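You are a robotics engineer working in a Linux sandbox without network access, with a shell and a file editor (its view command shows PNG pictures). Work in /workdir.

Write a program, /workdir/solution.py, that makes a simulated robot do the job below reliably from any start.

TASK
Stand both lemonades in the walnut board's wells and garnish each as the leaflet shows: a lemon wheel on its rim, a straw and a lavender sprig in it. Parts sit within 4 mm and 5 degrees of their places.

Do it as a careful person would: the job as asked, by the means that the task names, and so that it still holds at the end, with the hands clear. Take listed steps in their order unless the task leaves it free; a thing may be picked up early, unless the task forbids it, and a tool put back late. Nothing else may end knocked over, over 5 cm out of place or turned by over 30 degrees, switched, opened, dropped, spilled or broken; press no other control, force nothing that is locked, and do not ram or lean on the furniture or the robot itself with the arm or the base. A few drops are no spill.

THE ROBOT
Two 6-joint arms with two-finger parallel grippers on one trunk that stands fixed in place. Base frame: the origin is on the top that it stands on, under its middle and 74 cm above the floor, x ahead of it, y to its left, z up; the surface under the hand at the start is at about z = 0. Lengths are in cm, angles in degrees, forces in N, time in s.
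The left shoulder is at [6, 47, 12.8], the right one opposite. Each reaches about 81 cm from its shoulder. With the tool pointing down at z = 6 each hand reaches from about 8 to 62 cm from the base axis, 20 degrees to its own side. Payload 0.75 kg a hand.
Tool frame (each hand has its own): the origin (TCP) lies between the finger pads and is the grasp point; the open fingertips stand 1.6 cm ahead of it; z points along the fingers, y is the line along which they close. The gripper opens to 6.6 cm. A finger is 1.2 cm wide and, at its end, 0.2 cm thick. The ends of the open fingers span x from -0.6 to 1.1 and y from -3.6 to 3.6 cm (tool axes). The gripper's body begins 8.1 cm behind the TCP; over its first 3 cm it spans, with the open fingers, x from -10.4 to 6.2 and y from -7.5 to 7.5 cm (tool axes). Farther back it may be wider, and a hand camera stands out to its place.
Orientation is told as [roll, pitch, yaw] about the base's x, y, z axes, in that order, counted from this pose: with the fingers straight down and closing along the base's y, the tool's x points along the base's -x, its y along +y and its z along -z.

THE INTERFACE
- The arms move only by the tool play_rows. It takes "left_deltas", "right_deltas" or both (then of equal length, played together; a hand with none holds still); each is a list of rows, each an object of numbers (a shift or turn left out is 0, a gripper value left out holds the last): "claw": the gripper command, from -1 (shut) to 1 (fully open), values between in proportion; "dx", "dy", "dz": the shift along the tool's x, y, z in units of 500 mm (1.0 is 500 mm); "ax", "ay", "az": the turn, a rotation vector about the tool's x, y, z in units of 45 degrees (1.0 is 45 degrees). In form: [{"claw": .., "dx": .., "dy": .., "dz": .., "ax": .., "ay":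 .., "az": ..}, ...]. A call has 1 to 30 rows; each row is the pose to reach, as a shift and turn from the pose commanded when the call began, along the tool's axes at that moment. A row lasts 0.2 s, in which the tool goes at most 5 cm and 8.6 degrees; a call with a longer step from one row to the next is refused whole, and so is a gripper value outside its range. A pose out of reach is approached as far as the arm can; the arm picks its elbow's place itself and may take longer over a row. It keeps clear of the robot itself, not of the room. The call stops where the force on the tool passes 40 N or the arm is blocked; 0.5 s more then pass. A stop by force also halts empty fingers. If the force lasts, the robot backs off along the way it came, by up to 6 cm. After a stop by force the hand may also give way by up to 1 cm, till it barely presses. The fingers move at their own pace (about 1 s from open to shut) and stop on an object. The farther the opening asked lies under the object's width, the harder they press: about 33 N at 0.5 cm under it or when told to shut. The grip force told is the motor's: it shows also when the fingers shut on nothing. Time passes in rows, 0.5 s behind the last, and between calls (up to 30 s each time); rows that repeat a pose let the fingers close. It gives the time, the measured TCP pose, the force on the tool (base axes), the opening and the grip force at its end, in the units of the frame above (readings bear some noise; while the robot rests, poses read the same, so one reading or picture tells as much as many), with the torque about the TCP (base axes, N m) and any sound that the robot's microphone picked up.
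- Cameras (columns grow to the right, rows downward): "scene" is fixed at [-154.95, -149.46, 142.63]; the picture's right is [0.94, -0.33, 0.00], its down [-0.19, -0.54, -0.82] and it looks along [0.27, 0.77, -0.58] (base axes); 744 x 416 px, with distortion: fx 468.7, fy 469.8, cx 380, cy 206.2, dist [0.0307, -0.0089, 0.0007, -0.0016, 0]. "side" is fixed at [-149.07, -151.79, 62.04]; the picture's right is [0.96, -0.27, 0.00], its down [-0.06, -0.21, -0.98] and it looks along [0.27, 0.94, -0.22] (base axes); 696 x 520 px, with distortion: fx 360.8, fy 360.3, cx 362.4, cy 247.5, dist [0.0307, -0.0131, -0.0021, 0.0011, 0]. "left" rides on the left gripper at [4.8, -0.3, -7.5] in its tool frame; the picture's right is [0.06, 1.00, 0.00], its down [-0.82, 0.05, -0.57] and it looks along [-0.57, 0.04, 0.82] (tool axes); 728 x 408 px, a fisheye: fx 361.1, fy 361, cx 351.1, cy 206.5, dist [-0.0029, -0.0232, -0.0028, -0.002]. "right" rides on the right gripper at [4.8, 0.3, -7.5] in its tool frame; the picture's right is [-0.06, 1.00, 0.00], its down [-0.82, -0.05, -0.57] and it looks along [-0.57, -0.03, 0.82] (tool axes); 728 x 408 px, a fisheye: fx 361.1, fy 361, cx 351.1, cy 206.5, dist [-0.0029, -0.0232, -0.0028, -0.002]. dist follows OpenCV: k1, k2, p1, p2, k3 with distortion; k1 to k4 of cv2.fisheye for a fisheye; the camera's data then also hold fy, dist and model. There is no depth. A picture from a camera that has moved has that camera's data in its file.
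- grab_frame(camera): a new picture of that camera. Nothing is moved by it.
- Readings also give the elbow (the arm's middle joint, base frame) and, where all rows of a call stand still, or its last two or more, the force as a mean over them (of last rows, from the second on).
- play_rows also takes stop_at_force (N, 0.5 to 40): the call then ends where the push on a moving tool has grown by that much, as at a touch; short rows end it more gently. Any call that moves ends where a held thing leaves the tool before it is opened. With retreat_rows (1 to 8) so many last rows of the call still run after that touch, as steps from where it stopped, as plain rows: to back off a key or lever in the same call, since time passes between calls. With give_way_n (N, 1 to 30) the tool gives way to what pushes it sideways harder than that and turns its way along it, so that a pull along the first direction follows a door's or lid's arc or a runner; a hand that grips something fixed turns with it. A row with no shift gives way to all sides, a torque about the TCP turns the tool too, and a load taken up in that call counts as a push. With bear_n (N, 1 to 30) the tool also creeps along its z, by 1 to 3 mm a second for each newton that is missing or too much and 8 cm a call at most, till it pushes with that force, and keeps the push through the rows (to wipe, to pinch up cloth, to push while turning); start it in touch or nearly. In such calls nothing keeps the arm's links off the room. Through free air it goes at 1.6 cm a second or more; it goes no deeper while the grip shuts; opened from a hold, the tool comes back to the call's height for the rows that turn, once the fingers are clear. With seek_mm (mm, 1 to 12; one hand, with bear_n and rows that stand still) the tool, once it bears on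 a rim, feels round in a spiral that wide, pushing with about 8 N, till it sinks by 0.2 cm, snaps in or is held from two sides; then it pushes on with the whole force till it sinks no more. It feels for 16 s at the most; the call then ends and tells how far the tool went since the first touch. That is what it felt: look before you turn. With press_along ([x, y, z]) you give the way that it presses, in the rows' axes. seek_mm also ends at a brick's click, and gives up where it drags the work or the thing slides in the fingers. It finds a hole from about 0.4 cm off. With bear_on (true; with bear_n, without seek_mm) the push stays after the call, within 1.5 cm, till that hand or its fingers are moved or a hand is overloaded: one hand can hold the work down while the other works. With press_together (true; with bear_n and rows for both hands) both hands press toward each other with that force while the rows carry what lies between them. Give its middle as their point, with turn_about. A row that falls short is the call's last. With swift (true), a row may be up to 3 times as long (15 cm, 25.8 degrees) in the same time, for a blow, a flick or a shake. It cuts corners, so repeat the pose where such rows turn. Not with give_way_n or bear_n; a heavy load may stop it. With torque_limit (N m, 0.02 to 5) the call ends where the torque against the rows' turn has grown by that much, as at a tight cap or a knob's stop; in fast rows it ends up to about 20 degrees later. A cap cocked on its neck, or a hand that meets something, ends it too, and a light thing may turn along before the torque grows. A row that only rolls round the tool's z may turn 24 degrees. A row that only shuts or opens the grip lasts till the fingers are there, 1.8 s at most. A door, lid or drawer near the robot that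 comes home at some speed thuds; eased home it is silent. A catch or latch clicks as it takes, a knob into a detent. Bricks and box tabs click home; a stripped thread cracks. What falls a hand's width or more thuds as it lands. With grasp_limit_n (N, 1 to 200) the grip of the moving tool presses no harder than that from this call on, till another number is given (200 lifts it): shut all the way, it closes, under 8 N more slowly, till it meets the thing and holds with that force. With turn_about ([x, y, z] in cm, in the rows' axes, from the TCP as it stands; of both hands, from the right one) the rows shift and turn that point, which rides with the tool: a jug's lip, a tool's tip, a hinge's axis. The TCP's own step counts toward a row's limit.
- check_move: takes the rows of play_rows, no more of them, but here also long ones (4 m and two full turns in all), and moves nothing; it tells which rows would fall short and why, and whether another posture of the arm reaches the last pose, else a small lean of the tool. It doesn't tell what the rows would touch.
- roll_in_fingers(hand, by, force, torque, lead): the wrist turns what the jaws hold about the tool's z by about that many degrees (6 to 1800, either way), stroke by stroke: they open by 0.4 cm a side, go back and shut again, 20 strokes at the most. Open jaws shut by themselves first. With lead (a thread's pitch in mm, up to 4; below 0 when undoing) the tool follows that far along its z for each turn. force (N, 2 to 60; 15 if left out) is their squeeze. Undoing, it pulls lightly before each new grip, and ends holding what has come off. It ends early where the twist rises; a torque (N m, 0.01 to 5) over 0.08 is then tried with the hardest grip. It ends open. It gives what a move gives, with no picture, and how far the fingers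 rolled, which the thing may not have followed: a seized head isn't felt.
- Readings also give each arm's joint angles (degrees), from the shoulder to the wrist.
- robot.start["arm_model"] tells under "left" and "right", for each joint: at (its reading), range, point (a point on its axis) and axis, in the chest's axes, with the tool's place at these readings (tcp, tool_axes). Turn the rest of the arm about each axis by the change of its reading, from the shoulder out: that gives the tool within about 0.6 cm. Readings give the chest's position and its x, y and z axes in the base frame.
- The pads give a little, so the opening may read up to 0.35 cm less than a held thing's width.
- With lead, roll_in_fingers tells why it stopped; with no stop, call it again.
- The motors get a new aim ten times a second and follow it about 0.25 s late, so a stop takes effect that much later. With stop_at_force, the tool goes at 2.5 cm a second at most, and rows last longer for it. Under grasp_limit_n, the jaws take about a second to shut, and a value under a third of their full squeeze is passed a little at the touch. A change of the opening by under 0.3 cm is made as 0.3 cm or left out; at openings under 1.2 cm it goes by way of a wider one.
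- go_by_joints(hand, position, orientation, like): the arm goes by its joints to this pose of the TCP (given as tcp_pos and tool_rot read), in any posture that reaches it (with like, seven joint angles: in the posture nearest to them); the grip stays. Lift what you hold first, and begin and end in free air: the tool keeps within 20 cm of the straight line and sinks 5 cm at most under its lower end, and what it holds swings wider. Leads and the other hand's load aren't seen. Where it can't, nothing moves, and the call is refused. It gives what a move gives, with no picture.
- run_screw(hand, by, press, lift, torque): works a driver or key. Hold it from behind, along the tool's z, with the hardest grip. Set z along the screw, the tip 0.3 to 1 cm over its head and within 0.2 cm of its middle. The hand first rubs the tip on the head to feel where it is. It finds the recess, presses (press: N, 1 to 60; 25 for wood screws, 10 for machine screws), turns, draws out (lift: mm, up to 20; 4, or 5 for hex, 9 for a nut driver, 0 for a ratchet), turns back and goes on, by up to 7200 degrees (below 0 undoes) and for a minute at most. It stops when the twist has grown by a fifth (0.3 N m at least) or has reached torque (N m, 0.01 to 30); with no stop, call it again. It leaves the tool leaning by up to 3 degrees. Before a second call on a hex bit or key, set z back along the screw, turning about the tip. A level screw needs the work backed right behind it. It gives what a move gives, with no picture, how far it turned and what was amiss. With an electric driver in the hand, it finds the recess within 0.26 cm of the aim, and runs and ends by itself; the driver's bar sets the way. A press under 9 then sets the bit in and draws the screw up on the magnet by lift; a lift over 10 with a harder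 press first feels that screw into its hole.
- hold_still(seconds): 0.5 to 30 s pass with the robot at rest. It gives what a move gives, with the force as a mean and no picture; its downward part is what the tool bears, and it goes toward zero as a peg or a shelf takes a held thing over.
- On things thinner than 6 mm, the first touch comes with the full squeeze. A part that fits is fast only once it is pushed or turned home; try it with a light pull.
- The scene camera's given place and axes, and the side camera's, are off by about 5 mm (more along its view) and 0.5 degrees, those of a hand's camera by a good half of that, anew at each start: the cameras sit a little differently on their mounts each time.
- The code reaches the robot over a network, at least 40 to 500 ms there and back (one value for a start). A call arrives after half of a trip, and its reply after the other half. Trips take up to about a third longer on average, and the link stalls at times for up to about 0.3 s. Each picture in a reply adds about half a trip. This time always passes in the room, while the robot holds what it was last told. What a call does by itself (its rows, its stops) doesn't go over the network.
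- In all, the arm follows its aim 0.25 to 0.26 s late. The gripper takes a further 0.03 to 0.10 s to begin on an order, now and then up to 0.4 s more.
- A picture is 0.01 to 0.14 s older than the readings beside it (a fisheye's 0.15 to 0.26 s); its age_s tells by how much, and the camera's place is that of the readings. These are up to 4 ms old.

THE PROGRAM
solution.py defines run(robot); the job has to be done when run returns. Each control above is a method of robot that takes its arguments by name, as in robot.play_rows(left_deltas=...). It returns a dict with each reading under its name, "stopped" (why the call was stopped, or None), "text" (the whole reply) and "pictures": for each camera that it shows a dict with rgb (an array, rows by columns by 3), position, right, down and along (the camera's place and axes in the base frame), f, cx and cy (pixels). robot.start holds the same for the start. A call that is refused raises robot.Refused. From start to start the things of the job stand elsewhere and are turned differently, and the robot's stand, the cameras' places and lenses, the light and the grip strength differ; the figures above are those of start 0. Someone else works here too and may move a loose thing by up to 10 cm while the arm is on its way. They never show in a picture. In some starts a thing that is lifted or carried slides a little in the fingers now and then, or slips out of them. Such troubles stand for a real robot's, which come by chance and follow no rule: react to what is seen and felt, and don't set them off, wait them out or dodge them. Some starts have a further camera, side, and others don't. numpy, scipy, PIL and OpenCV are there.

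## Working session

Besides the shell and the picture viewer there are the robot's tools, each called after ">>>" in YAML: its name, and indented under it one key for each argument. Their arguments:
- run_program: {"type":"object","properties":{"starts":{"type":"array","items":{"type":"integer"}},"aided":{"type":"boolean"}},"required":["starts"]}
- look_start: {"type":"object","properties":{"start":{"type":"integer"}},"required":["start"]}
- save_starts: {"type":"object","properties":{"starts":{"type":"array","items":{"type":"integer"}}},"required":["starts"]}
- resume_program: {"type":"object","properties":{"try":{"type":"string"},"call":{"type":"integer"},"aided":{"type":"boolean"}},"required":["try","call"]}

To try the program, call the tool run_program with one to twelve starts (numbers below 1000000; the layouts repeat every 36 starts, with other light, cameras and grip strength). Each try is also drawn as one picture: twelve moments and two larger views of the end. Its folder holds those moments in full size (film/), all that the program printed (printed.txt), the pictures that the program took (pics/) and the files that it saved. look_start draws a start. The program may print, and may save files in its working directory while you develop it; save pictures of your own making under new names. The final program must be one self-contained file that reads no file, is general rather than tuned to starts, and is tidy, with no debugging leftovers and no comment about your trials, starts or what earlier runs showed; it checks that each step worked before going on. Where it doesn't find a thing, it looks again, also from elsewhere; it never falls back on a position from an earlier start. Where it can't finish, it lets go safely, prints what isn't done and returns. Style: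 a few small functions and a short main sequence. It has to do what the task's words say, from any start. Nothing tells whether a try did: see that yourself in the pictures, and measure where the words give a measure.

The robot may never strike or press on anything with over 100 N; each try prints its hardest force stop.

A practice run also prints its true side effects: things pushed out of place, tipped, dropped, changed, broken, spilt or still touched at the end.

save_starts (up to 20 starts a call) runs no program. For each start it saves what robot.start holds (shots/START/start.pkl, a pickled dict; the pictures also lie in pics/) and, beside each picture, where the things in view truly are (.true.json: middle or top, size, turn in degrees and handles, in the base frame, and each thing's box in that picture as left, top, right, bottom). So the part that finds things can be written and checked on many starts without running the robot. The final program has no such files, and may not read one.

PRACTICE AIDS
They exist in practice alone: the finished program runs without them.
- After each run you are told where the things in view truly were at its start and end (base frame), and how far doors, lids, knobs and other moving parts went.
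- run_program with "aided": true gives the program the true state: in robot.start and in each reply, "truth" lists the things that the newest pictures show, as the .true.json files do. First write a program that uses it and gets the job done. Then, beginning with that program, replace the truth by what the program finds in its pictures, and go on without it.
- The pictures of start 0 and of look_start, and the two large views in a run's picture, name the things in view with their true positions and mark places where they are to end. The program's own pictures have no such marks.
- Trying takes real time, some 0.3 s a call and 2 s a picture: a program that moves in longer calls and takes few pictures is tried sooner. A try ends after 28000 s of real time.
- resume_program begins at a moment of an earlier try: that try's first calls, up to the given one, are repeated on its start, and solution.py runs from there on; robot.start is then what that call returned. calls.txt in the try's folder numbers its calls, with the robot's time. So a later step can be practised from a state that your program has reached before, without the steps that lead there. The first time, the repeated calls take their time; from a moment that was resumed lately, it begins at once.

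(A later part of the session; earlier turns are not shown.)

```bash
cd /workdir && cat src/g_steps.py src/z_main.py
```

```text
# ---------------------------------------------------------------- measuring from near by

WATCHING = spread(0.35, 0.6)  # a view that the things in it correct
FAR = 1.5, 0.8, 0.4, 0.15, 0.08  # reaches for a thing that may be well off its pose


def look_at(cell, arm, things, count=2, keep_off=()):
    """Pictures of some things, from near by and from directions that differ; the newest first.

    Each has as its companion a picture by the other hand.
    """
    marks = [thing.place(thing.marks()) for thing in things]
    obstacles = cell.obstacles(arm) + list(keep_off)
    poses, eyes, seen = vantages(arm, np.vstack(marks), (16, 36), obstacles, cell.screens(arm))
    shares = [part.mean(1) + 0.03 for part in np.split(seen, np.cumsum([len(points) for points in marks])[:-1], 1)]
    sights = eyes - np.vstack(marks).mean(0)
    worth = np.prod(shares, 0) / np.linalg.norm(sights, axis=1) / (1 + ((angle_between(sights, Z) - 62) / 30) ** 2)
    level = unit(sights * [1, 1, 0])
    apart = np.abs(np.cross(level[:, None], level)[..., 2])
    gain, chosen, views = np.max(worth * apart / (150 + effort(poses[:, None], poses)), 1), [], []
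    for _ in range(count):
        chosen.append(travel_to_best(arm, poses, worth * gain / (150 + effort(arm.pose, poses)), obstacles))
        gain = apart[chosen].min(0)
        views.insert(0, arm.look())
        if cell.other(arm).held:
            views[0].companion = cell.other(arm).look()
    return views


def sight(views, thing, prior):
    """Measure a thing as the newest view has it, which comes first."""
    fit = measure(views, [thing], [FIXED] + [STRAY] * (len(views) - 1) + [prior], FAR)
    if quality(fit) < 0.17 or quality(fit, views=0) < 0.12:
        raise Missing(f"the {thing.NAME} is not where it was")
    return fit.things[0]


def compare(cell, well, views, guesses):
    """Measure a thing, from the best of some guesses, together with the board and what else is in place at a well."""
    keys = [key for key in cell.sound(*KINDS) if key[1] == well]
    others, watching, prior = [cell.board] + [cell.placed[key] for key in keys], [WATCHING] * len(views), guesses[0].LOOSE
    spreads = [FIXED] + [spread((0.2, 0.2, 0.05), 1.0 * (kind is Wheel)) for kind, _ in keys]
    if len(guesses) > 1:
        near = measure(views, others, watching + spreads).views
        fits = [measure(near, [guess], [FIXED] * len(views) + [prior], (1.2, 0.6, 0.3, 0.15)) for guess in guesses]
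        guesses = max(fits, key=quality).things
    fits = [measure(views, guesses + others, watching + [prior] + spreads, reaches) for reaches in (FAR, FAR[2:])]
    fit = max(fits, key=lambda fit: fit.hits.sum())
    if quality(fit, 1) < 0.1 and quality(fit, min(len(others), 2)) < 0.15:
        raise Missing("the board is not where it was")
    if quality(fit) < 0.14:
        raise Trouble(f"the {guesses[0].NAME} is not clearly seen at its place")
    cell.placed.update((key, thing) for key, thing in zip(keys, fit.things[2:]) if key[0] is not Wheel)
    return fit.things[0]


def drift(held, height, before, after):
    """How far a stick has moved at some height, across the fingers and along itself, between two pictures by that hand."""
    cells = grid((-1.5, -2), (1.5, 2), 0.01)
    points = held.place(height * Z) + cells[..., :1] * Y + cells[..., 1:] * held.R[:, 2]
    old, new = (view.at(held.HUE, view.pixels(view.tool[0] + points @ view.tool[1].T)) for view in (before, after))
    match = cv2.matchTemplate(np.float32(new), np.float32(old[40:-40, 80:-80]), cv2.TM_CCOEFF_NORMED)
    return (np.array(np.unravel_index(np.argmax(match), match.shape)) - (40, 80)) / 100


def slide(held, before, after):
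    """How far a held stick has slid along itself."""
    top, low = (drift(held, height, before, after) for height in (held.LENGTH - 1, held.GRIP - 3.5))
    if max(abs(top[0]), abs(low[0])) > 0.08:
        raise Trouble(f"the {held.NAME} has turned in the fingers")
    return top[1]


def plumb(cell, views, stick):
    """Measure a stick in the other hand finely. The straws that stand already show what is upright."""
    own, count, straws = views[0].companion, len(views), cell.sound(Straw)
    held = stick.seen_from(*own.tool)
    for view in views:
        then = held.slid(-slide(held, view.companion, own)).carried(*view.companion.tool)
        view.lag = np.r_[then.p - stick.p, turned_by(then.R @ stick.R.T)]
    spreads = [spread(0.2, 1)] + [spread((0.2, 0.2, 0.1), 0)] * len(straws)
    things = [stick.bare(), *straws.values(), cell.board]
    fit = measure(views, things, [WATCHING] * count + spreads + [FIXED], (0.6, 0.4, 0.25, 0.12))
    fit = measure(fit.views, fit.things[:-1], [spread(0.1, 0.3)] * count + spreads, (0.3, 0.15, 0.08, 0.05))
    if np.sqrt(np.diag(fit.covariance)[6 * count + 3:][:2]).max() > 0.35:
        raise Trouble(f"the {stick.NAME} is not clearly seen beside its glass")
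    cell.placed.update(zip(straws, fit.things[1:]))
    return type(stick)(fit.things[0].p, fit.things[0].R)


def in_place(cell, thing, well):
    """Whether a measured thing is in its place. One that passed before the next part came gets the benefit of the doubt."""
    seat, middle = cell.seat(type(thing), well), thing.marks().mean(0)
    angle, doubt = angle_between(thing.R[:, 2], Z), 1
    if isinstance(thing, Wheel):
        angle = np.hypot(angle, wrap(bearing(thing.R[:, 0]) - bearing(seat.R[:, 0]), 0, 180))
        doubt = 1.5 if (Straw, well) in cell.placed else 1
    elif isinstance(thing, Straw) and angle < 2.5:
        doubt = 1.35 if (Sprig, well) in cell.placed else 1
    return max(angle / 4.8, np.linalg.norm((thing.place(middle) - seat.place(middle)) @ seat.R / thing.LEEWAY)) < doubt


def inspect(cell, well):
    """Measure the parts at a well that have no verdict, and give them one; a bad one only after a second look."""
    kinds = [kind for kind in KINDS if (kind, well) in cell.placed and (kind, well) not in cell.verdicts]
    glass, views = cell.placed[Glass, well], []
    arm = max(cell.arms.values(), key=lambda arm: (not arm.held, np.linalg.norm(arm.tool[0] - glass.p)))
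    toppled = [np.array([[*glass.p[:2], 4, 14, 18], [*glass.p[:2], 6.5, 18, 25]])] if (Straw, well) in cell.placed else []
    for _ in range(2):
        things = [cell.board if Glass in kinds else glass] + [cell.placed[kind, well] for kind in kinds]
        views = look_at(cell, arm, things, 3, toppled) + (views or [cell.other(arm).look()])
        for kind, thing in zip(kinds, things[1:]):
            thing = cell.placed[kind, well] = compare(cell, well, views, [thing] + thing.slumped(glass))
            cell.verdicts[kind, well] = in_place(cell, thing, well)
            if cell.verdicts[kind, well] and kind is not Wheel:
                seat, middle = cell.seat(kind, well), thing.marks().mean(0)
                cell.placed[kind, well] = kind(seat.p + (thing.place(middle) - seat.place(middle)) * [1, 1, 0], seat.R)
        kinds = [kind for kind in kinds if not cell.verdicts[kind, well]]
        if not kinds:
            return
    print(*(f"{name_of(kind, well)} is not in its place" for kind in kinds), sep="\n")


# ---------------------------------------------------------------- taking and setting things

PINCH = np.array([0.35, 0, 1.05])  # where the fingers hold a thing, in tool axes


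def hand_pose(arm, held, p, R):
    """The tool's pose at which a held thing has its grip point at p and the axes R."""
    axes = R @ held.R.T
    return pose_of(arm.hand, p - axes @ held.p, axes)


def stances(arm, held, thing, spins, way, obstacles, whim, costs=0):
    """From which sides the open hand can have hold of a thing, also at some shifts from there. A whim varies the choice.

    Gives a few that differ, the best first: how badly each goes, and the thing turned to suit.
    How near the hand may come to the first obstacle, the robot's own body, is left to the robot.
    """
    R = thing.R @ about(Z, spins)
    poses = hand_pose(arm, held, thing.p, R)
    sweep = np.array([backed(poses, back) for back in (0, 2, 5, 9)] +
                     [shifted(poses, by * [1, 1, share]) for by in way for share in (0.3, 0.6, 1)])
    clear, room = clearance(arm, sweep, obstacles, thing.WIDE).min(0), joint_room(arm, sweep).min(0)
    cost = costs + np.sum(np.maximum(3 - clear, 0) ** 2, -1) + 0.02 * np.maximum(15 - room, 0) ** 2
    cost += 1e-4 * np.sum(arm.joints(poses)[:, 3::2] ** 2, -1) + min(whim, 2) * RANDOM.random(len(cost))
    score = (clear[:, 1:].min(-1) > 0) * (room > 1) / (1 + cost)
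    best = [int(i) for _, _, i in peaks(score, np.c_[heading(spins)[:, :2], range(len(R))], 3, 0.5)]
    return [(cost[i], type(thing)(thing.p, R[i])) for i in best]


def settings(cell, arm, held, well, obstacles, whim=0):
    """The stances for setting a held thing at a well."""
    seat, way = cell.seat(type(held), well), cell.offset(well, held.STAGES)
    return stances(arm, held, seat, held.SIDES, way, obstacles, whim, held.COSTS)


def grasps_for(cell, arm, thing, well, lift, obstacles):
    """Grasps for both taking a thing and setting it, the best first.

    Each has the thing turned to suit, and the thing in tool axes before (met) and after (held) the pads have righted it.
    """
    kind, grasps = type(thing), []
    way, whim = [lift * thing.R[:, 2]], cell.setbacks[kind, well]
    for pitch in kind.PITCHES:
        held = kind(PINCH, axes_of(np.array([0, 0, 0, 0, pitch, 0.0])).T)
        for (second, _), tilt in product(settings(cell, arm, held, well, obstacles)[:1], kind.TILTS):
            met = kind(PINCH, held.R @ about(X, tilt))
            for first, turned in stances(arm, met, thing, kind.SPINS, way, obstacles, whim, kind.HARMS):
                cost = first + second + 0.05 * abs(pitch - kind.PITCHES[0]) + 0.15 * abs(tilt)
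                grasps.append(SimpleNamespace(cost=cost, turned=turned, met=met, held=held))
    return sorted(grasps, key=lambda grasp: grasp.cost)


def close_in(arm, met, thing, views, prior):
    """Bring the open fingers round a thing, measuring it anew on the way, and grip it."""
    for back in (4.5, 2, 0):
        views = [arm.look()] + views
        thing = sight(views, thing, prior)
        goal = backed(hand_pose(arm, met, thing.p, thing.R), back)
        arm.settle(goal, 0.25 if back else 0.1, tries=4)
        if np.linalg.norm(arm.tool[0] - goal[:3]) > 0.6:
            raise Trouble(f"something keeps the fingers from the {thing.NAME}")
    arm.grip(thing.GAP, thing.GAP, force=thing.FORCE)
    if arm.squeeze < 1.2 or not 0.15 < arm.gap < thing.GAP + 0.95:
        raise Missing(f"the fingers have missed the {thing.NAME}")
    return thing


def take(cell, arm, known, well, lift, prior):
    """Look at a thing, grip it so that it can be set at a well, and lift it."""
    arm.grip(OPEN)
    views = look_at(cell, arm, [known])
    thing = sight(views, known, prior)
    arm.grip(thing.WIDE)
    grasps, spare = grasps_for(cell, arm, thing, well, lift, cell.obstacles(arm, known)), SIDE[arm.hand] * Y
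    poses = [hand_pose(arm, grasp.met, thing.p, grasp.turned.R) for grasp in grasps]
    ways = [[backed(pose, 9), *shifted(np.array([backed(pose, 9), pose, shifted(pose, lift * thing.R[:, 2])]), spare)]
            for pose in poses]
    grasp, start = grasps[travel(arm, ways, cell.obstacles(arm))], arm.pose
    try:
        thing = close_in(arm, grasp.met, grasp.turned, views, prior)
    except Trouble:
        arm.grip(thing.WIDE)
        arm.move(start, step=1)
        raise
    cell.forget(known)
    arm.held, arm.origin = grasp.held, (shifted(arm.pose, lift * thing.R[:, 2]), arm.pose)
    arm.move(arm.origin[0], step=0.6)


def pick(cell, kind, well):
    """Take a thing for a well: the one that is there already, with either hand, else the handiest one in stock."""
    if (kind, well) in cell.placed:
        options = [(arm, cell.placed[kind, well]) for arm in cell.arms.values() if not arm.held]
        lift, prior = kind.STAGES[:, 2].max(), kind.LOOSE
        cell.setbacks[kind, well] += 1
        cell.verdicts.pop((kind, well), None)
        cell.disturb(well)
    else:
        options = [(cell.arms[kind.HAND], thing) for thing in cell.stock if type(thing) is kind]
        lift, prior = kind.LIFT, kind.SPREAD
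    if not options:
        raise Missing(f"no {kind.NAME} is to be seen")
    for arm, _ in options:
        cell.park(cell.other(arm))
    grasps = [grasps_for(cell, arm, thing, well, lift, cell.obstacles(arm, thing)) for arm, thing in options]
    costs = [each[0].cost if each else np.inf for each in grasps]
    take(cell, *options[np.argmin(costs)], well, lift, prior)


def let_go(cell, arm):
    """Open the fingers little by little, and draw them back."""
    thing, arm.held = arm.held.carried(*arm.tool), None
    cell.note(thing)
    arm.grip(*(arm.gap + 0.42 * np.arange(1, 4)), thing.WIDE)
    arm.move(backed(arm.pose, 8), step=0.8)
    arm.grip(OPEN)


def put_back(cell, arm):
    """Return a held thing to where it was taken from."""
    travel(arm, arm.origin[:1], cell.obstacles(arm))
    arm.settle(arm.origin[0])
    arm.move(arm.origin[1], step=0.4)
    let_go(cell, arm)


def watch(cell, arm, well, goal):
    """Measure how a glass or wheel sits in the fingers, against its place, with pictures by both hands."""
    thing = arm.held.carried(*arm.tool)
    way = np.vstack([np.linspace(arm.pose, goal, 4), [backed(goal, 8)]])
    base = cell.board if isinstance(thing, Glass) else cell.placed[Glass, well]
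    views = look_at(cell, cell.other(arm), [thing, base], 2, [as_obstacle(*arm.balls(way, OPEN))])
    guesses = [arm.held.slid(-down).carried(*arm.tool) for down in thing.SLIDES]
    thing = compare(cell, well, views + [views[0].companion], guesses)
    arm.held = thing.seen_from(*arm.tool)
    return thing


def fit_in(cell, arm, well, pose_at):
    """Lower a glass into its well, or a wheel onto its rim, stage by stage."""
    kind = type(arm.held)
    for stage in kind.STAGES[:-1]:
        arm.settle(pose_at(stage))
        watch(cell, arm, well, pose_at(0 * Z))
        arm.settle(pose_at(stage), 0.07)
    arm.settle(pose_at(kind.STAGES[-1]), 0.1, tries=3, step=0.5)
    arm.move(pose_at(kind.DROP * Z), step=0.15)
    if not in_place(cell, watch(cell, arm, well, pose_at(0 * Z)), well):
        raise Trouble(f"the {kind.NAME} did not go into its place")


def risk_of(cell, arm, well):
    """Above 1, the held stick may not stay in its place if it is let go now."""
    stick, seat, ends = arm.held.carried(*arm.tool), cell.seat(type(arm.held), well), np.outer([0, Straw.LENGTH], Z)
    return stick.risk(*(stick.place(ends) - seat.place(ends) - stick.DROP * Z) @ seat.R)


def track(arm, before):
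    """Allow for a slide of the held stick since a picture by that hand. Gives the picture to go by from now on."""
    after = arm.look()
    slid = slide(arm.held, before, after)
    if abs(slid) < 0.05:
        return before
    arm.held = arm.held.slid(slid)
    return after


def stays(arm, across):
    """Ease the fingers off a sprig, and tell whether to leave it so.

    If its head follows one of them, its foot is off the other way. It is then gripped again, unless it has slid
    toward the fingertips, which would wedge it against the straw.
    """
    held, jaws, arm.held = arm.held, arm.tool[1][:, 1], None
    arm.grip(1.35)
    before = arm.look()
    arm.grip(1.75, 1.75)
    after = arm.look()
    moved = drift(held, held.GRIP - 2.2, before, after)[0] + (after.tool[0] - before.tool[0]) @ jaws
    slid = moved / (across @ jaws)
    again = abs(moved) > 0.08 and slid * across @ arm.tool[1][:, 2] < 0.04
    if again:
        arm.grip(held.GAP, held.GAP, force=held.FORCE)
        head, foot = slid * across - moved * jaws, -0.2 * np.sign(slid) * across
        change = np.r_[head, np.degrees(np.cross(Z, head - foot) / held.GRIP)]
        held = held.carried(*arm.tool).moved(change).seen_from(*arm.tool)
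    arm.held = held
    return not again


def stand_in(cell, arm, well, pose_at):
    """Measure a stick beside its glass, where all of it shows. Then hold it just above the glass's bottom."""
    kind, (_, beside, high, over, low) = type(arm.held), arm.held.STAGES
    arm.settle(pose_at(beside), 0.2)
    neighbours = [thing for (_, at), thing in cell.sound(Glass, Straw).items() if at == well]
    views = look_at(cell, cell.other(arm), [arm.held.carried(*arm.tool).bare(), *neighbours], 6)
    before = views[0].companion
    stick = compare(cell, well, views + [before], [arm.held.carried(*arm.tool)])
    arm.held = plumb(cell, views, stick).seen_from(*arm.tool)
    cell.park(cell.other(arm))
    arm.move(pose_at(high), step=1.2)
    arm.settle(pose_at(over), 0.15, tries=3)
    arm.settle(pose_at(low), 0.15, tries=2, step=0.6)
    for tries in range(40):
        goal = pose_at(kind.DROP * Z)
        arm.move(run_up(arm, pose_at(low), goal, cell.obstacles(arm)), goal, step=0.7)
        if risk_of(cell, arm, well) < 1 + tries / 40:
            before = track(arm, before)
            if risk_of(cell, arm, well) < 1.4 + tries / 40:
                if kind is Straw or stays(arm, cell.seat(kind, well).R[:, 0]):
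                    return
                before = track(arm, before)
    raise Trouble(f"the arm does not come to rest with the {kind.NAME} at its place")


def place(cell, arm, well):
    """Bring the held thing to its place and let go of it there; if that goes amiss, lift it clear again."""
    def pose_at(stage, turned=None):
        seat, R = cell.seat(kind, well), (turned or chosen).R
        return hand_pose(arm, arm.held, seat.p + cell.offset(well, stage), swing(R[:, 2], seat.R[:, 2]) @ R)

    kind = type(arm.held)
    cell.park(cell.other(arm))
    obstacles = cell.obstacles(arm)
    sides = settings(cell, arm, arm.held, well, obstacles, cell.setbacks[kind, well])
    _, chosen = sides[travel(arm, [[pose_at(stage, turned) for stage in kind.STAGES] for _, turned in sides], obstacles)]
    clear = pose_at(kind.STAGES[:, 2].max() * Z)[2]
    try:
        (stand_in if issubclass(kind, Stick) else fit_in)(cell, arm, well, pose_at)
    except Slipped:
        raise
    except Trouble:
        cell.disturb(well)
        aside = shifted(arm.pose, cell.offset(well, kind.STAGES[-1]))
        arm.move(aside, np.r_[aside[:2], max(clear, aside[2]), aside[3:]], step=0.6)
        raise
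    let_go(cell, arm)


# ---------------------------------------------------------------- the job

# In the leaflet's order; each arm serves the well that is farther from it first.
PARTS = [(Glass, RIGHT_WELL), (Glass, LEFT_WELL), (Wheel, LEFT_WELL), (Wheel, RIGHT_WELL),
         (Straw, LEFT_WELL), (Straw, RIGHT_WELL), (Sprig, RIGHT_WELL), (Sprig, LEFT_WELL)]
PATIENCE = 9  # setbacks after which a part is left as it is


def advance(cell, kind, well):
    """Take the next step toward having one part in its place. Only a sprig may wait in a hand meanwhile."""
    holder = next((arm for arm in cell.arms.values() if type(arm.held) is kind), None)
    loaded = [arm for arm in cell.arms.values() if arm.held]
    if (kind, well) in cell.placed and (kind, well) not in cell.verdicts:
        inspect(cell, well)
    elif holder and (kind, well) not in cell.placed:
        place(cell, holder, well)
    elif holder or any(type(arm.held) is not Sprig for arm in loaded):
        put_back(cell, holder or next(arm for arm in loaded if type(arm.held) is not Sprig))
    elif kind is Straw and (Sprig, well) in cell.placed and not loaded:
        pick(cell, Sprig, well)
    else:
        pick(cell, kind, well)


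def recover(cell, kind, trouble):
    """Find out how things stand after a step has failed."""
    if isinstance(trouble, Slipped):
        arm, thing = trouble.arm, trouble.thing
        arm.grip(OPEN)
        arm.move(backed(arm.pose, 6), step=0.8)
        if not cell.note(thing):
            search(cell, type(thing))
    elif isinstance(trouble, Missing):
        search(cell, kind)


def open_parts(cell):
    """The parts that are not known to be in place and can still be worked on."""
    return [(kind, well) for kind, well in PARTS if not cell.verdicts.get((kind, well))
            and cell.setbacks[kind, well] < PATIENCE and (kind is Glass or cell.verdicts.get((Glass, well)))]


def attempt(step, *arguments):
    """Take a step; gives what went wrong, if anything did."""
    try:
        step(*arguments)
    except Trouble as trouble:
        print(trouble)
        return trouble


def assemble(cell):
    while open_parts(cell):
        kind, well = open_parts(cell)[0]
        trouble = attempt(advance, cell, kind, well)
        if trouble:
            cell.setbacks[kind, well] += 1
            attempt(recover, cell, kind, trouble)


def review(cell):
    """Check all the garnish and mend what is amiss, until a round has needed no mending."""
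    setbacks = None
    while setbacks != cell.setbacks:
        setbacks = cell.setbacks.copy()
        for kind, well in cell.sound(Wheel, Straw, Sprig):
            cell.disturb(well, [kind])
        assemble(cell)


def run(robot):
    cell = Cell(robot)
    for arm in cell.arms.values():
        attempt(arm.move, shifted(arm.pose, 6 * arm.homeward + (30.5 - arm.pose[2]) * Z))
    if any(attempt(get_ready, cell) is None for _ in range(3)):
        assemble(cell)
        review(cell)
    for arm in cell.arms.values():
        if arm.held:
            attempt(put_back, cell, arm)
        attempt(cell.park, arm)
    for kind, well in PARTS:
        if not cell.verdicts.get((kind, well)):
            print(f"Not done: {name_of(kind, well)} is not seen in its place.")
```

```bash
cd /workdir && cat src/c_things.py src/d_arm.py
```

```text
# ---------------------------------------------------------------- things
# An outline is a list of curves: points, tangents, outward normals, and a function that tells how much a
# spot looks like that edge (1 and more: enough). It gets at(map, pixels outward) and the pixels to a cm.

def rise(at, name, offset=0.0):
    """How much a map grows outward."""
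    return at(name, offset + 0.8) - at(name, offset - 0.8)


def trough(at, name, half):
    """How much lower a map is in a stripe of some half width than on both sides of it."""
    return np.minimum(rise(at, name, half), -rise(at, name, -half))


def prism(eye, rim, normals, up, low, high, count=5):
    """The outline of a prism as an eye sees it."""
    facing, parts = dot(eye - rim, normals) > 0, []
    for height, out in ((low, -up), (high, up)):
        edge = facing != (dot(eye - height * up, out) > 0)
        parts.append((rim[edge] + height * up, np.cross(up, normals[edge]), np.where(facing[:, None], out, normals)[edge]))
    for i in np.flatnonzero(facing != np.roll(facing, 1)):
        parts.append(line(rim[i] + low * up, rim[i] + high * up, normals[i], count))
    return joined(parts)


def line(a, b, outward, count):
    return np.linspace(a, b, count + 2)[1:-1], np.tile(b - a, (count, 1)), np.tile(outward, (count, 1))


def joined(parts):
    return tuple(map(np.concatenate, zip(*parts)))


def column(low, high, radius, step):
    """Balls [x, y, z, radius] along the z axis."""
    heights = np.linspace(low + radius, high - radius, int(np.ceil((high - low - 2 * radius) / step)) + 1)
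    return np.c_[np.outer(heights, Z), np.full(len(heights), radius)]


class Thing:
    """A thing at a pose. Its p is the point by which it is gripped, GRIP above the origin of its shape.

    To find it: its HUE shows over the heights CORE, with RADIUS; at the start p is REST high, it is turned
    like one of TURNS and known to within SPREAD. A picture of it should show its MARKS. BALLS fill it.
    To take it: the HAND, opened WIDE, leans by one of PITCHES and TILTS, comes from one of SPINS, at their HARMS,
    shuts toward GAP with FORCE and lifts it by LIFT; it may slide down by SLIDES. To set it: SEAT is the place of its
    origin (outward, back, up) from the middle of a glass's foot; the hand comes from one of SIDES, at their COSTS,
    halts at STAGES off that place and lets go DROP above it; it has to end within LEEWAY.
    """
    GRIP, FUZZ, TURNS, LOOSE = 0.0, 0.025, [np.eye(3)], spread(0.6, 3)
    WIDE, FORCE, TILTS, SLIDES, HARMS, COSTS = 3.0, 200, [0], [0], 0, 0
    SPINS = SIDES = np.arange(0, 360, 6)

    def __init__(self, p, R):
        self.p, self.R = p, R

    def place(self, points):
        return self.p + (points - self.GRIP * Z) @ self.R.T

    def local(self, points):
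        return (points - self.p) @ self.R + self.GRIP * Z

    def moved(self, change):
        return type(self)(self.p + change[:3], turn(change[3:]) @ self.R)

    def slid(self, up):
        return type(self)(self.p + up * self.R[:, 2], self.R)

    def carried(self, p, R):
        return type(self)(p + R @ self.p, R @ self.R)

    def seen_from(self, p, R):
        return type(self)(R.T @ (self.p - p), R.T @ self.R)

    def balls(self):
        return self.place(self.BALLS[:, :3]), self.BALLS[:, 3]

    def marks(self):
        return self.MARKS

    def stand(self):
        """What it stands in at the start, as [x, y, radius, bottom, top]."""
        return np.r_[self.p[:2], 0, 0, 0]

    def slumped(self, glass):
        """Other poses in which it may come to rest at a glass."""
        return []


class Fingers(Thing):
    """The open fingers, in tool axes."""

    def outline(self, eye):
        edges = zip(FINGER_EDGES, FINGER_EDGES[1:], (X, -Y, -Y), (14, 6, 16))
        curve = map(finger_points, joined(line(*edge) for edge in edges), (OPEN, 0, 0))
        return [(*curve, lambda at, cm: 18 * rise(at, "blue") * (at("blue", -4) < 0.35))]


class Board(Thing):
    """The board, with its x toward the left well."""
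    HALF, CORNER, TOP, FLOOR, WELLS, WELL_RADIUS = np.array([12.5, 6.0]), 2.58, 1.7, 0.8, np.outer([6, -6], X), 2.73
    BALLS = np.array([[x, y, -1.3, 3.0] for x in np.linspace(-9.8, 9.8, 6) for y in (-3.3, 0, 3.3)])
    MARKS = np.array([[x, y, 1.7] for x in (-12, 0, 12) for y in (-5.5, 5.5)])

    def rim(self, count):
        points = ring(count)[:, :2] * self.HALF
        points /= np.abs(points / self.HALF).max(1, keepdims=True)
        core = np.clip(points, self.CORNER - self.HALF, self.HALF - self.CORNER)
        normals = np.c_[unit(points - core), np.zeros(count)]
        return np.c_[core, np.zeros(count)] + self.CORNER * normals, normals

    def outline(self, eye):
        def edge(at, cm):
            wood = np.maximum(at("warm", -2.5), at("warm", -4.5)) - at("warm", 3) > 0.1
            return 22 * rise(at, "blue") * wood * (at("blue", 3) > 0.25)

        def well_edge(at, cm):
            return 11 * rise(at, "light") * (at("red", 2.5) > 0.1) * (at("red", -4) > 0.1) * (at("yellow", -4) > 0)

        curves = [(*prism(eye, *self.rim(140), Z, 0, self.TOP, 1), edge)]
        for well in self.WELLS:
            far = ring(40)[dot(ring(40), unit(well - eye)) > 0.15]
            curves.append((well + self.TOP * Z + self.WELL_RADIUS * far, np.cross(Z, far), far, well_edge))
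        return curves


class Glass(Thing):
    NAME, HUE, CORE, RADIUS, REST = "glass", "drink", (6, 11), 2.0, 11.5
    GRIP, HEIGHT, LEVEL, RIM = 11.5, 15.0, 11.15, 2.8
    BALLS, SPREAD = column(0, 15, 2.9, 2), spread((1, 1, 0.3), 0.2)
    MARKS = np.vstack([np.outer([0.5, 7], Z), 2.8 * ring(4) + 15 * Z])
    HAND, WIDE, PITCHES, GAP, LIFT, SLIDES = "left", OPEN, (30, 22, 38, 46), 4.9, 4.5, (0, 1.3, 2.6)
    SEAT, STAGES, DROP, LEEWAY = (0, 0, 0), np.outer([4.6, 1.2, 0.35], Z), -0.1, (0.6, 0.6, 0.5)

    def outline(self, eye):
        def rim(at, cm):
            outer, inner = (side * rise(at, "light", side * np.maximum(0.8, 0.09 * cm)) for side in (1, -1))
            return 9 * np.minimum(np.abs(outer), np.abs(inner)) * (outer * inner > 0)

        def wall(at, cm):
            beyond = np.max([np.hypot(6 * rise(at, "light", d), 16 * rise(at, "yellow", d)) for d in (2.5, 4)], 0)
            step = 16 * np.maximum(rise(at, "yellow"), 0) + 6 * np.abs(rise(at, "light"))
            return step * (at("yellow", 2.5) > -0.05) - 0.7 * beyond

        points, along, outward = prism(eye, 2.6 * ring(36), ring(36), Z, 0, self.LEVEL, 14)
        points[:, :2] *= np.interp(points[:, 2:], [0, 10.5, self.LEVEL], [2.47, 2.7, 2.5]) / 2.6
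        top = self.HEIGHT * Z + self.RIM * ring(60)
        return [(top, np.cross(Z, ring(60)), ring(60), rim), (points, along, outward, wall)]


class Wheel(Thing):
    """A lemon wheel about its middle, with y across its faces and the slit downward."""
    NAME, HUE, CORE, RADIUS, REST = "lemon wheel", "lemon", (0.6, 2.2), 0.8, 4.9
    GRIP, TURNS, TILTS, LOOSE = 1.7, about(Z, np.array([-60, 0, 60])), (0, -8, 8, -15, 15), spread(0.6, 0.8)
    SPINS = SIDES = np.array([0, 180])
    BALLS = np.array([[2 * np.cos(a), 0, 2 * np.sin(a), 0.5] for a in np.radians(np.arange(0, 360, 20))])
    SPREAD, MARKS = spread((1, 1, 0.3), (0.5, 0.5, 20)), np.array([[2.4, 0, 0], [-2.4, 0, 0], [0, 0, -2], [0, 0, 0]])
    HAND, PITCHES, FORCE, GAP, LIFT = "right", (35, 28, 42, 20, 50, 10, 58, 0), 5, 0, 4.5
    SEAT, STAGES, DROP, LEEWAY = (2.8, 0, 14.6), np.outer([5, 3.3, 0.5], Z), -0.05, (0.45, 0.36, 0.5)

    def stand(self):
        return np.r_[(self.p + 3.3 * self.R[:, 0] * np.sign(self.R[0, 0]))[:2], 4.8, 0, 3.6]

    def outline(self, eye):
        def edge(at, cm):
            return -7 * rise(at, "yellow") * (at("yellow", -2) > 0.4) * (at("red", -2) < 0.35)

        normals = ring(60)[:, [0, 2, 1]]
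        curve = prism(eye, 2.5 * normals, normals, Y, -0.35, 0.35)
        curves = [(*(part[(np.abs(curve[0][:, 0]) > 0.6) | (curve[0][:, 2] > 0)] for part in curve), edge)]
        if abs(unit(eye)[1]) > 0.5:
            face = 0.35 * np.sign(eye[1]) * Y
            slit = joined(line(face + [0.2 * s, 0, -1.9], face + [0.2 * s, 0, 0.2], -s * X, 7) for s in (1, -1))
            curves.append((*slit, edge))
        return curves


class Stick(Thing):
    """A thing that stays on its foot only if it is let go just so. Its risk weighs how far foot and top are off."""
    PITCHES = 55, 48, 62, 40
    STAGES = np.array([(-5.4, 0, 4), (-5.4, 0, 0.6), (-5.4, 0, 15.5), (0, -0.5, 15.5), (0, -0.5, 1.7)])

    def sunk(self):
        """How much of its length is hidden in the drink, or in what it stands in."""
        foot = self.place(0 * Z)[2]
        return np.clip(((12.2 if foot > 1.4 else 7) - foot) / self.R[2, 2], 0, 12)

    def marks(self):
        return self.MARKS[self.MARKS[:, 2] >= self.sunk()]

    def slumped(self, glass):
        foot = self.place(0 * Z)
        axes = unit(glass.place(2.3 * ring(12) + glass.HEIGHT * Z) - foot)
        return [type(self)(foot + self.GRIP * axis, swing(self.R[:, 2], axis) @ self.R) for axis in axes]


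class Straw(Stick):
    NAME, HUE, CORE, RADIUS, REST = "straw", "copper", (7, 19.5), 0.3, 18.9
    GRIP, LENGTH = 18.3, 20.0
    BALLS, SPREAD, MARKS = column(0, 20, 0.45, 1), spread((1, 1, 0.3), 0.7), np.outer([0, 4, 8, 11, 14, 17], Z)
    HAND, GAP, LIFT = "right", 0.35, 6.5
    SEAT, DROP, LEEWAY = (-0.6, 0.66, 1.2), 0.45, (0.38, 0.38, 1.5)

    @staticmethod
    def risk(foot, top):
        return max(*np.abs(top) / (0.1, 0.1, 0.14), np.hypot(*(top - foot)[:2]) / 0.14)

    def bare(self):
        return BareStraw(self.p, self.R)

    def stand(self):
        return np.r_[self.p[:2], 4, 0, 5]

    def outline(self, eye):
        def edge(at, cm):
            return -8 * rise(at, "warm") * (at("red", -np.maximum(1.5, 0.15 * cm)) > 0.22)

        return [(*prism(eye, 0.4 * ring(16), ring(16), Z, self.sunk(), self.LENGTH, 40), edge)]


class Sprig(Stick):
    """Its stem is too thin to stand on, so its head is leant on the straw's top.

    Their axes are TOUCH apart there, and at least SPAN at the foot. The head slides off unless foot, head and
    straw are in line. The fingers point along that line, to catch it if it does.
    The head bears a squeeze along its x or y, but not between the two.
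    """
    NAME, HUE, CORE, RADIUS, REST = "lavender sprig", "bloom", (20.3, 21.9), 0.4, 20.5
    GRIP, LENGTH, TOUCH, SPAN, FUZZ = 21.6, 23.0, 1.06, 1.6, 0.08
    TURNS, SIDES = about(Z, np.arange(0, 360, 60)) @ about(Y, 23) @ about(Z, -19), np.arange(216, 325, 6)
    HARMS, COSTS = 5 * np.sin(np.radians(2 * Thing.SPINS)) ** 4, ((SIDES - 270) / 15) ** 2
    BALLS, SPREAD = np.vstack([column(0, 17.7, 0.3, 1), column(17.7, 23, 0.6, 1)]), spread((1, 1, 0.3), (3, 3, 25))
    MARKS = np.outer([0, 2, 7, 11, 15, 17, 19], Z)
    HAND, GAP, LIFT = "left", 0.75, 9.5
    SEAT, DROP, LEEWAY = (-0.6, -0.95, 1.2), 0.2, (0.55, 0.55, 1.5)

    @staticmethod
    def risk(foot, top):
        return max(*np.abs(top) / (0.1, 0.08, 0.12), abs(foot[1]) / 0.12, abs(1.5 * top[0] - foot[0]) / 0.08)

    def bare(self):
        return BareStem(self.p, self.R)

    def stand(self):
        return np.r_[self.place(4.9 * Z)[:2], 2.8, 0, 7]

    def outline(self, eye):
        def head(at, cm):
            inside = np.mean([at("yellow", d * cm) for d in (-0.4, -0.2, 0, 0.2, 0.4)], 0)
            return 9 * (np.minimum(at("yellow", -0.75 * cm), at("yellow", 0.75 * cm)) - inside) * (inside < -0.08)

        def stem(at, cm):
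            core = np.mean([at("leaf", d * cm) for d in (-0.24, -0.12, -0.06, 0, 0, 0.06, 0.12, 0.24)], 0)
            return 5 * core * (1 - np.minimum(at("leaf", -1.2 * cm), at("leaf", 1.2 * cm))) * (
                1 + np.clip(trough(at, "light", np.maximum(0.8, 0.12 * cm)), 0, 0.3))

        def end(at, cm):
            return 7 * (at("yellow", 0.25 * cm) - at("yellow", -0.25 * cm)) * (at("yellow", -0.25 * cm) < -0.1)

        side = unit(np.cross(Z, eye))
        ends = joined(line(z * Z - 0.3 * side, z * Z + 0.3 * side, s * Z, 3) for z, s in ((17.6, -1), (22.7, 1)))
        bloom, stalk = line(17.8 * Z, 22.6 * Z, side, 20), line(self.sunk() * Z, 17.6 * Z, side, 44)
        return [(*bloom, head), (*stalk, stem), (*ends, end)]


class BareStraw(Straw):
    """A straw that shows from end to end."""

    def sunk(self):
        return 0


class BareStem(Sprig):
    """A sprig's stem that shows from end to end, with the board behind its foot."""
    FUZZ = 0.01

    def sunk(self):
        return 0

    def outline(self, eye):
        def stem(at, cm):
            half = np.maximum(0.8, 0.1 * cm)
            dark, green = np.maximum([trough(at, "light", half), trough(at, "red", half + 0.5)], 0)
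            return 10 * dark * (at("red") < 0) + 40 * green

        def foot(at, cm):
            inside, outside = ([at("red", side * d) for d in (3, 5, 8)] for side in (-1, 1))
            return 20 * rise(at, "red") * (np.min(outside, 0) > np.max(inside, 0) + 0.05)

        side = unit(np.cross(Z, eye))
        return [(*line(0.2 * Z, 17.5 * Z, side, 100), stem), (*line(-0.07 * (Z + side), -0.07 * (Z - side), -Z, 3), foot)]


KINDS = Glass, Wheel, Straw, Sprig


def varied(views, point, count):
    """Some of the views, near to a point and from directions that differ."""
    sights = np.array([view.p - point for view in views]).reshape(-1, 3)
    apart, chosen = np.ones(len(views)), []
    for _ in range(min(count, len(views))):
        chosen.append(np.argmax(apart / np.linalg.norm(sights, axis=1)))
        apart = np.minimum(apart, np.linalg.norm(unit(sights) - unit(sights[chosen[-1]]), axis=1))
    return [views[i] for i in chosen]


def spot(kind, views, low, high):
    """Things of a kind that stand between two corners, the surest first: where the views agree on their hue."""
    cells = grid(low, high, 0.4)
    heights = kind.REST - kind.GRIP + np.linspace(*kind.CORE, 5)
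    points = np.dstack([cells, np.zeros(cells.shape[:2])])[:, :, None] + np.outer(heights, Z)
    votes = count = 0
    for view in views:
        pixels = view.pixels(points)
        shown = view.shows(pixels)
        votes, count = votes + np.mean(view.at(kind.HUE, pixels) * shown, -1), count + shown.mean(-1)
    score = gaussian_filter(np.maximum(votes / (count + 0.8) - 0.3, 0), kind.RADIUS / 0.8) - 0.02
    fits = []
    for cell in peaks(score, cells, 6, 4):
        p = np.r_[cell, kind.REST]
        near = varied([view for view in views if view.shows(view.pixels(p[None]))[0]], p, 6)
        if len(near) > 1:
            spreads = [STRAY] * len(near) + [kind.SPREAD]
            tries = [measure(near, [kind(p, R)], spreads, (1.5, 0.8, 0.4)) for R in kind.TURNS]
            fits.append(measure(near, max(tries, key=lambda fit: fit.hits.sum()).things, spreads))
    return sorted(fits, key=quality, reverse=True)


def spot_board(view, count=3):
    """Likely poses of the board: a walnut patch of its shape on bright ground."""
    cells = grid((-10, -45), (50, 45), 0.5)
    pixels = view.pixels(np.dstack([cells, np.full(cells.shape[:2], 1.2)]))
    wood, shown = view.at("walnut", pixels), view.shows(pixels)
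    bright = (view.at("blue", pixels) > 0.4) * (view.at("red", pixels) < 0.1)
    scores, turns = [], about(Z, np.arange(0, 180, 6))
    for R in turns:
        local = np.abs(grid((-17, -17), (17.1, 17.1), 0.5) @ R[:2, :2])
        inner, outer = (np.all(local < Board.HALF + margin, -1) * 1.0 for margin in (0, 3))
        scores.append(sum(cv2.filter2D(image * shown, -1, kernel, borderType=cv2.BORDER_CONSTANT) for image, kernel in
                          ((wood - 0.3 - 0.5 * bright, inner), (0.3 * bright - wood, outer - inner))))
    places = np.dstack([cells, np.argmax(scores, 0)])
    return [Board(np.r_[x, y, 0], turns[int(i)]) for x, y, i in peaks(np.max(scores, 0), places, count, 5)]


# ---------------------------------------------------------------- arms

# The hand as balls [x, y, z, radius] in tool axes; the fingers' y is counted from the pad.
FINGER_BALLS = np.array([[0.3, 0.1, 1.1, 0.55], [0.3, 0.4, 0.1, 0.75], [0.2, 0.9, -1.2, 1.0], [0.8, 1.4, -2.7, 1.2],
                         [-0.9, 1.4, -2.7, 1.2], [1.0, 1.6, -4.6, 1.4], [-1.5, 1.6, -4.6, 1.4], [0.6, 2.0, -6.8, 1.8],
                         [-1.5, 2.0, -6.8, 1.8]])
BODY_BALLS = np.array([[-0.4, y, -10.6, 3.0] for y in (-5.2, -1.8, 1.8, 5.2)] + [
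    [5.0, 0, -8.3, 1.6], [-8.0, 0, -10.6, 3.0], [-4.5, 0, -11.5, 2.6], [0, 0, -14.5, 4.0], [0, 0, -20, 3.6]])
# Prior spreads of an arm's calibration: six joint offsets, a shift, and a turn of the camera.
CALIBRATION_SPREAD = np.array([1.5, 1.2, 1.2, 3.5, 1.8, 3.5, 0.35, 0.35, 0.25, 0.2, 0.2, 0.2])


class Arm:
    """One arm: where it truly is, what its camera sees, and how to move it against its joints' friction."""

    def __init__(self, robot, hand):
        self.robot, self.hand = robot, hand
        self.calibration, self.slack = np.zeros(12), np.zeros(6)
        self.held = None  # in tool axes
        self.origin = None  # the poses after and before lifting it
        self.read(robot.start)
        p, R = forward(hand, self.q)[:2]
        self.picture = robot.start["pictures"][hand]
        axes = Rotation.from_matrix(np.array([self.picture[name] for name in ("right", "down", "along")], float).T)
        self.given_mount = self.mount = R.T @ (self.picture["position"] - p), R.T @ axes.as_matrix()

    def call(self, control, **arguments):
        try:
            return getattr(self.robot, control)(**arguments)
        except self.robot.Refused as refusal:
            raise Trouble(f"the {self.hand} arm refuses: {refusal}") from refusal

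    def read(self, reply):
        R = Rotation.from_euler("xyz", reply[self.hand + "_tool_rot"], degrees=True).as_matrix() @ DOWN
        self.q = inverse(self.hand, np.array(reply[self.hand + "_tcp_pos"], float), R)
        self.gap, self.squeeze, self.reply = reply[self.hand + "_finger_gap"], reply[self.hand + "_gripper_force"], reply

    def true_tool(self, q, calibration=None):
        calibration = self.calibration if calibration is None else calibration
        p, R = forward(self.hand, q + calibration[:6])[:2]
        return p + calibration[6:9], R

    def true_mount(self, calibration=None):
        D = turn((self.calibration if calibration is None else calibration)[9:])
        return 1.6 * Z + D @ (self.mount[0] - 1.6 * Z), D @ self.mount[1]

    @property
    def tool(self):
        return self.true_tool(self.q)

    @property
    def pose(self):
        return pose_of(self.hand, *self.tool)

    @property
    def homeward(self):
        return unit((shoulder(self.hand) - self.tool[0]) * [1, 1, 0])

    @property
    def upright_pitch(self):
        """The pitch at which the held thing is upright."""
        return np.degrees(np.arctan2(-self.held.R[0, 2], -self.held.R[2, 2]))

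    def joints(self, poses):
        """The readings at which the tool truly has these poses."""
        return inverse(self.hand, poses[..., :3] - self.calibration[6:9], axes_of(poses)) - self.calibration[:6]

    def view_of(self, picture, q, gap):
        view = View(picture, self.true_tool(q), self.true_mount(), gap)
        view.q = q
        return view

    def look(self):
        self.read(self.call("hold_still", seconds=0.5))
        self.check_hold()
        return self.view_of(self.call("grab_frame", camera=self.hand)["pictures"][self.hand], self.q, self.gap)

    def check_hold(self):
        if self.held and (self.gap < 0.15 or self.squeeze < 0.8):
            thing, self.held = self.held.carried(*self.tool), None
            raise Slipped(self, thing)

    def balls(self, poses, opened=0):
        """Centres and radii of balls that fill the arm, the hand and its load (or the hand opened so wide) at some poses."""
        load, sizes = self.held.balls() if self.held and not opened else (np.zeros((0, 3)), [])
        local = np.vstack([finger_points(FINGER_BALLS[:, :3], opened or self.gap), BODY_BALLS[:, :3], load])
        hand = poses[..., None, :3] + local @ np.swapaxes(axes_of(poses), -1, -2)
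        elbow, wrist = forward(self.hand, self.joints(poses))[2:]
        links = [shoulder(self.hand) + t * (elbow - shoulder(self.hand)) for t in (0.8, 1)]
        links += [elbow + t * (wrist - elbow) for t in (0.2, 0.4, 0.6, 0.8)]
        radii = np.r_[np.tile(FINGER_BALLS[:, 3], 2), BODY_BALLS[:, 3], sizes, [3.2] * 6]
        return np.concatenate([hand, np.stack(links, -2)], -2), radii

    def rows(self, poses):
        """The rows through some poses. Each joint is led by its sag and its friction's dead band, and eased at the end."""
        slack, last, aims = self.slack, self.q, [self.q + FRICTION * self.slack]
        for q in self.joints(poses):
            slack, last = np.clip(slack + (q - last) / 0.05, -1, 1), q
            aims.append(q + FRICTION * slack)
        aims = np.array(aims + [aims[-1], last])
        elbow, wrist = forward(self.hand, aims)[2:]
        aims[:, 1] -= 0.02 * np.linalg.norm((wrist - shoulder(self.hand))[:, :2], axis=1)
        aims[:, 2] -= 0.017 * np.linalg.norm((wrist - elbow)[:, :2], axis=1)
        p, R = forward(self.hand, aims)[:2]
        rows = np.c_[(p[1:] - p[0]) @ R[0] / 50, turned_by(R[0].T @ R[1:]) / 45]
        return {self.hand + "_deltas": [dict(zip(("dx", "dy", "dz", "ax", "ay", "az"), row)) for row in rows.tolist()]}

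    def can_follow(self, corners):
        """Whether the robot keeps clear of itself on a way."""
        poses = polyline([self.pose, *corners], 1, 2)
        poses = poses[np.unique(np.linspace(1, len(poses) - 1, 28).astype(int))]
        return "meet the robot" not in self.call("check_move", **self.rows(poses))["text"]

    def play(self, poses):
        self.read(self.call("play_rows", **self.rows(poses)))
        self.slack = np.clip(0.4 * (self.joints(poses[-1]) - self.q) / FRICTION, -1, 1)
        self.check_hold()
        if self.reply["stopped"]:
            raise Trouble(f"the {self.hand} arm was stopped: {self.reply['stopped']}")
        if np.linalg.norm(self.tool[0] - poses[-1, :3]) > (0.5 if "out of reach" in self.reply["text"] else 1.8):
            raise Trouble(f"the {self.hand} arm falls short of its aim")

    def move(self, *corners, step=2.5):
        """Go straight from corner to corner."""
        poses = polyline([self.pose, *corners], step, 2 * step)[1:]
        for part in np.array_split(poses, int(np.ceil(len(poses) / 27))):
            self.play(part)

    def settle(self, goal, within=0.1, tries=6, step=1.0):
        """Move to a pose and correct till the readings agree with it."""
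        for _ in range(tries):
            self.move(goal, step=step)
            p, R = self.tool
            miss = turned_by(R @ axes_of(goal).T)
            if np.all(np.abs(p - goal[:3]) < within) and np.hypot(*miss[:2]) < 0.5 and abs(miss[2]) < 0.8:
                return

    def grip(self, *gaps, force=None):
        """Bring the fingers to one opening after another."""
        limit = {"grasp_limit_n": force} if force else {}
        rows = [{"claw": float(np.clip(2 * gap / OPEN - 1, -1, 1))} for gap in gaps for _ in range(4)]
        self.read(self.call("play_rows", **{self.hand + "_deltas": rows}, **limit))


def polyline(corners, step, turn_step):
    """Poses along straight lines between corners, evenly spaced."""
    poses = [corners[0]]
    for a, b in zip(corners, corners[1:]):
        n = max(np.linalg.norm((b - a)[:3]) / step, turning(a, b) / turn_step, 1)
        poses += list(np.linspace(a, b, int(np.ceil(n)) + 1)[1:])
    return np.array(poses)


def turning(a, b):
    """An upper bound on the angle through which the tool turns from pose a to pose b."""
    yaw, pitch, tilt = np.moveaxis(np.abs(b - a)[..., 3:], -1, 0)
    lean = np.sin(np.radians(np.maximum(np.abs(a[..., 4]), np.abs(b[..., 4]))))
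    return np.sqrt(yaw ** 2 + pitch ** 2 + tilt ** 2 + 2 * yaw * tilt * lean)


def fit_mount(arm, views):
    """Find where the camera sits on the hand, from the open fingers' edges in the mean of some pictures."""
    picture = dict(views[0].picture, rgb=np.mean([view.picture["rgb"] for view in views], 0))
    view = View(picture, (np.zeros(3), np.eye(3)), arm.given_mount, OPEN)
    view.free[:] = 1
    fit = measure([view], [Fingers(np.zeros(3), np.eye(3))], [spread(0.25, 0.3), FIXED], (0.6, 0.3, 0.15, 0.07, 0.04))
    if fit.hits.sum() > 0.6 * fit.shown.sum():
        arm.mount = fit.views[0].p, fit.views[0].R


def sight_board(view, guesses):
    """Measure a view's camera against the board; None if the board is near none of the guesses.

    Gives the guess, and a function that tells how badly a camera pose and a board go with the picture.
    """
    fits = [measure([view], [guess], [spread(2, 3), FIXED], (2, 1.2, 0.6, 0.3, 0.2)) for guess in guesses]
    fit = max(fits, key=lambda fit: fit.hits.sum() ** 2 / (fit.shown.sum() + 1), default=None)
    if not fit or fit.hits.sum() < max(70, 0.6 * fit.shown.sum()):
        return None
    seen, guess = fit.views[0], fit.things[0]
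    eye, axes, lever = seen.p, seen.R, seen.tool[0] - seen.p
    whiten = np.linalg.inv(np.linalg.cholesky(fit.covariance[:6, :6] + np.diag(spread(0.1, 0.2) ** 2)))

    def misfit(p, R, board):
        D = guess.R @ board.R.T @ R @ axes.T
        return whiten @ np.r_[guess.place(board.local(p)) - eye + D @ lever - lever, turned_by(D)]

    return guess, misfit


def calibrate(arms, sightings, board):
    """Fit both arms' calibrations and the board's pose to all sightings (arm, readings, misfit) of the board."""
    def board_at(x):
        return board.moved(np.r_[x[:2], 0, 0, 0, x[2]])

    def misfits(x):
        rows = [x[3:] / np.tile(CALIBRATION_SPREAD, len(arms))]
        for arm, q, misfit in sightings:
            calibration = x[3:].reshape(-1, 12)[arms.index(arm)]
            (p, R), (eye, axes) = arm.true_tool(q, calibration), arm.true_mount(calibration)
            row = misfit(p + R @ eye, R @ axes, board_at(x))
            rows.append(row / (1 + row @ row / 40) ** 0.25)
        return np.concatenate(rows)

    x = least_squares(misfits, np.concatenate([np.zeros(3)] + [arm.calibration for arm in arms]), max_nfev=12).x
    for arm, calibration in zip(arms, x[3:].reshape(-1, 12)):
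        arm.calibration = calibration
    return board_at(x)
```

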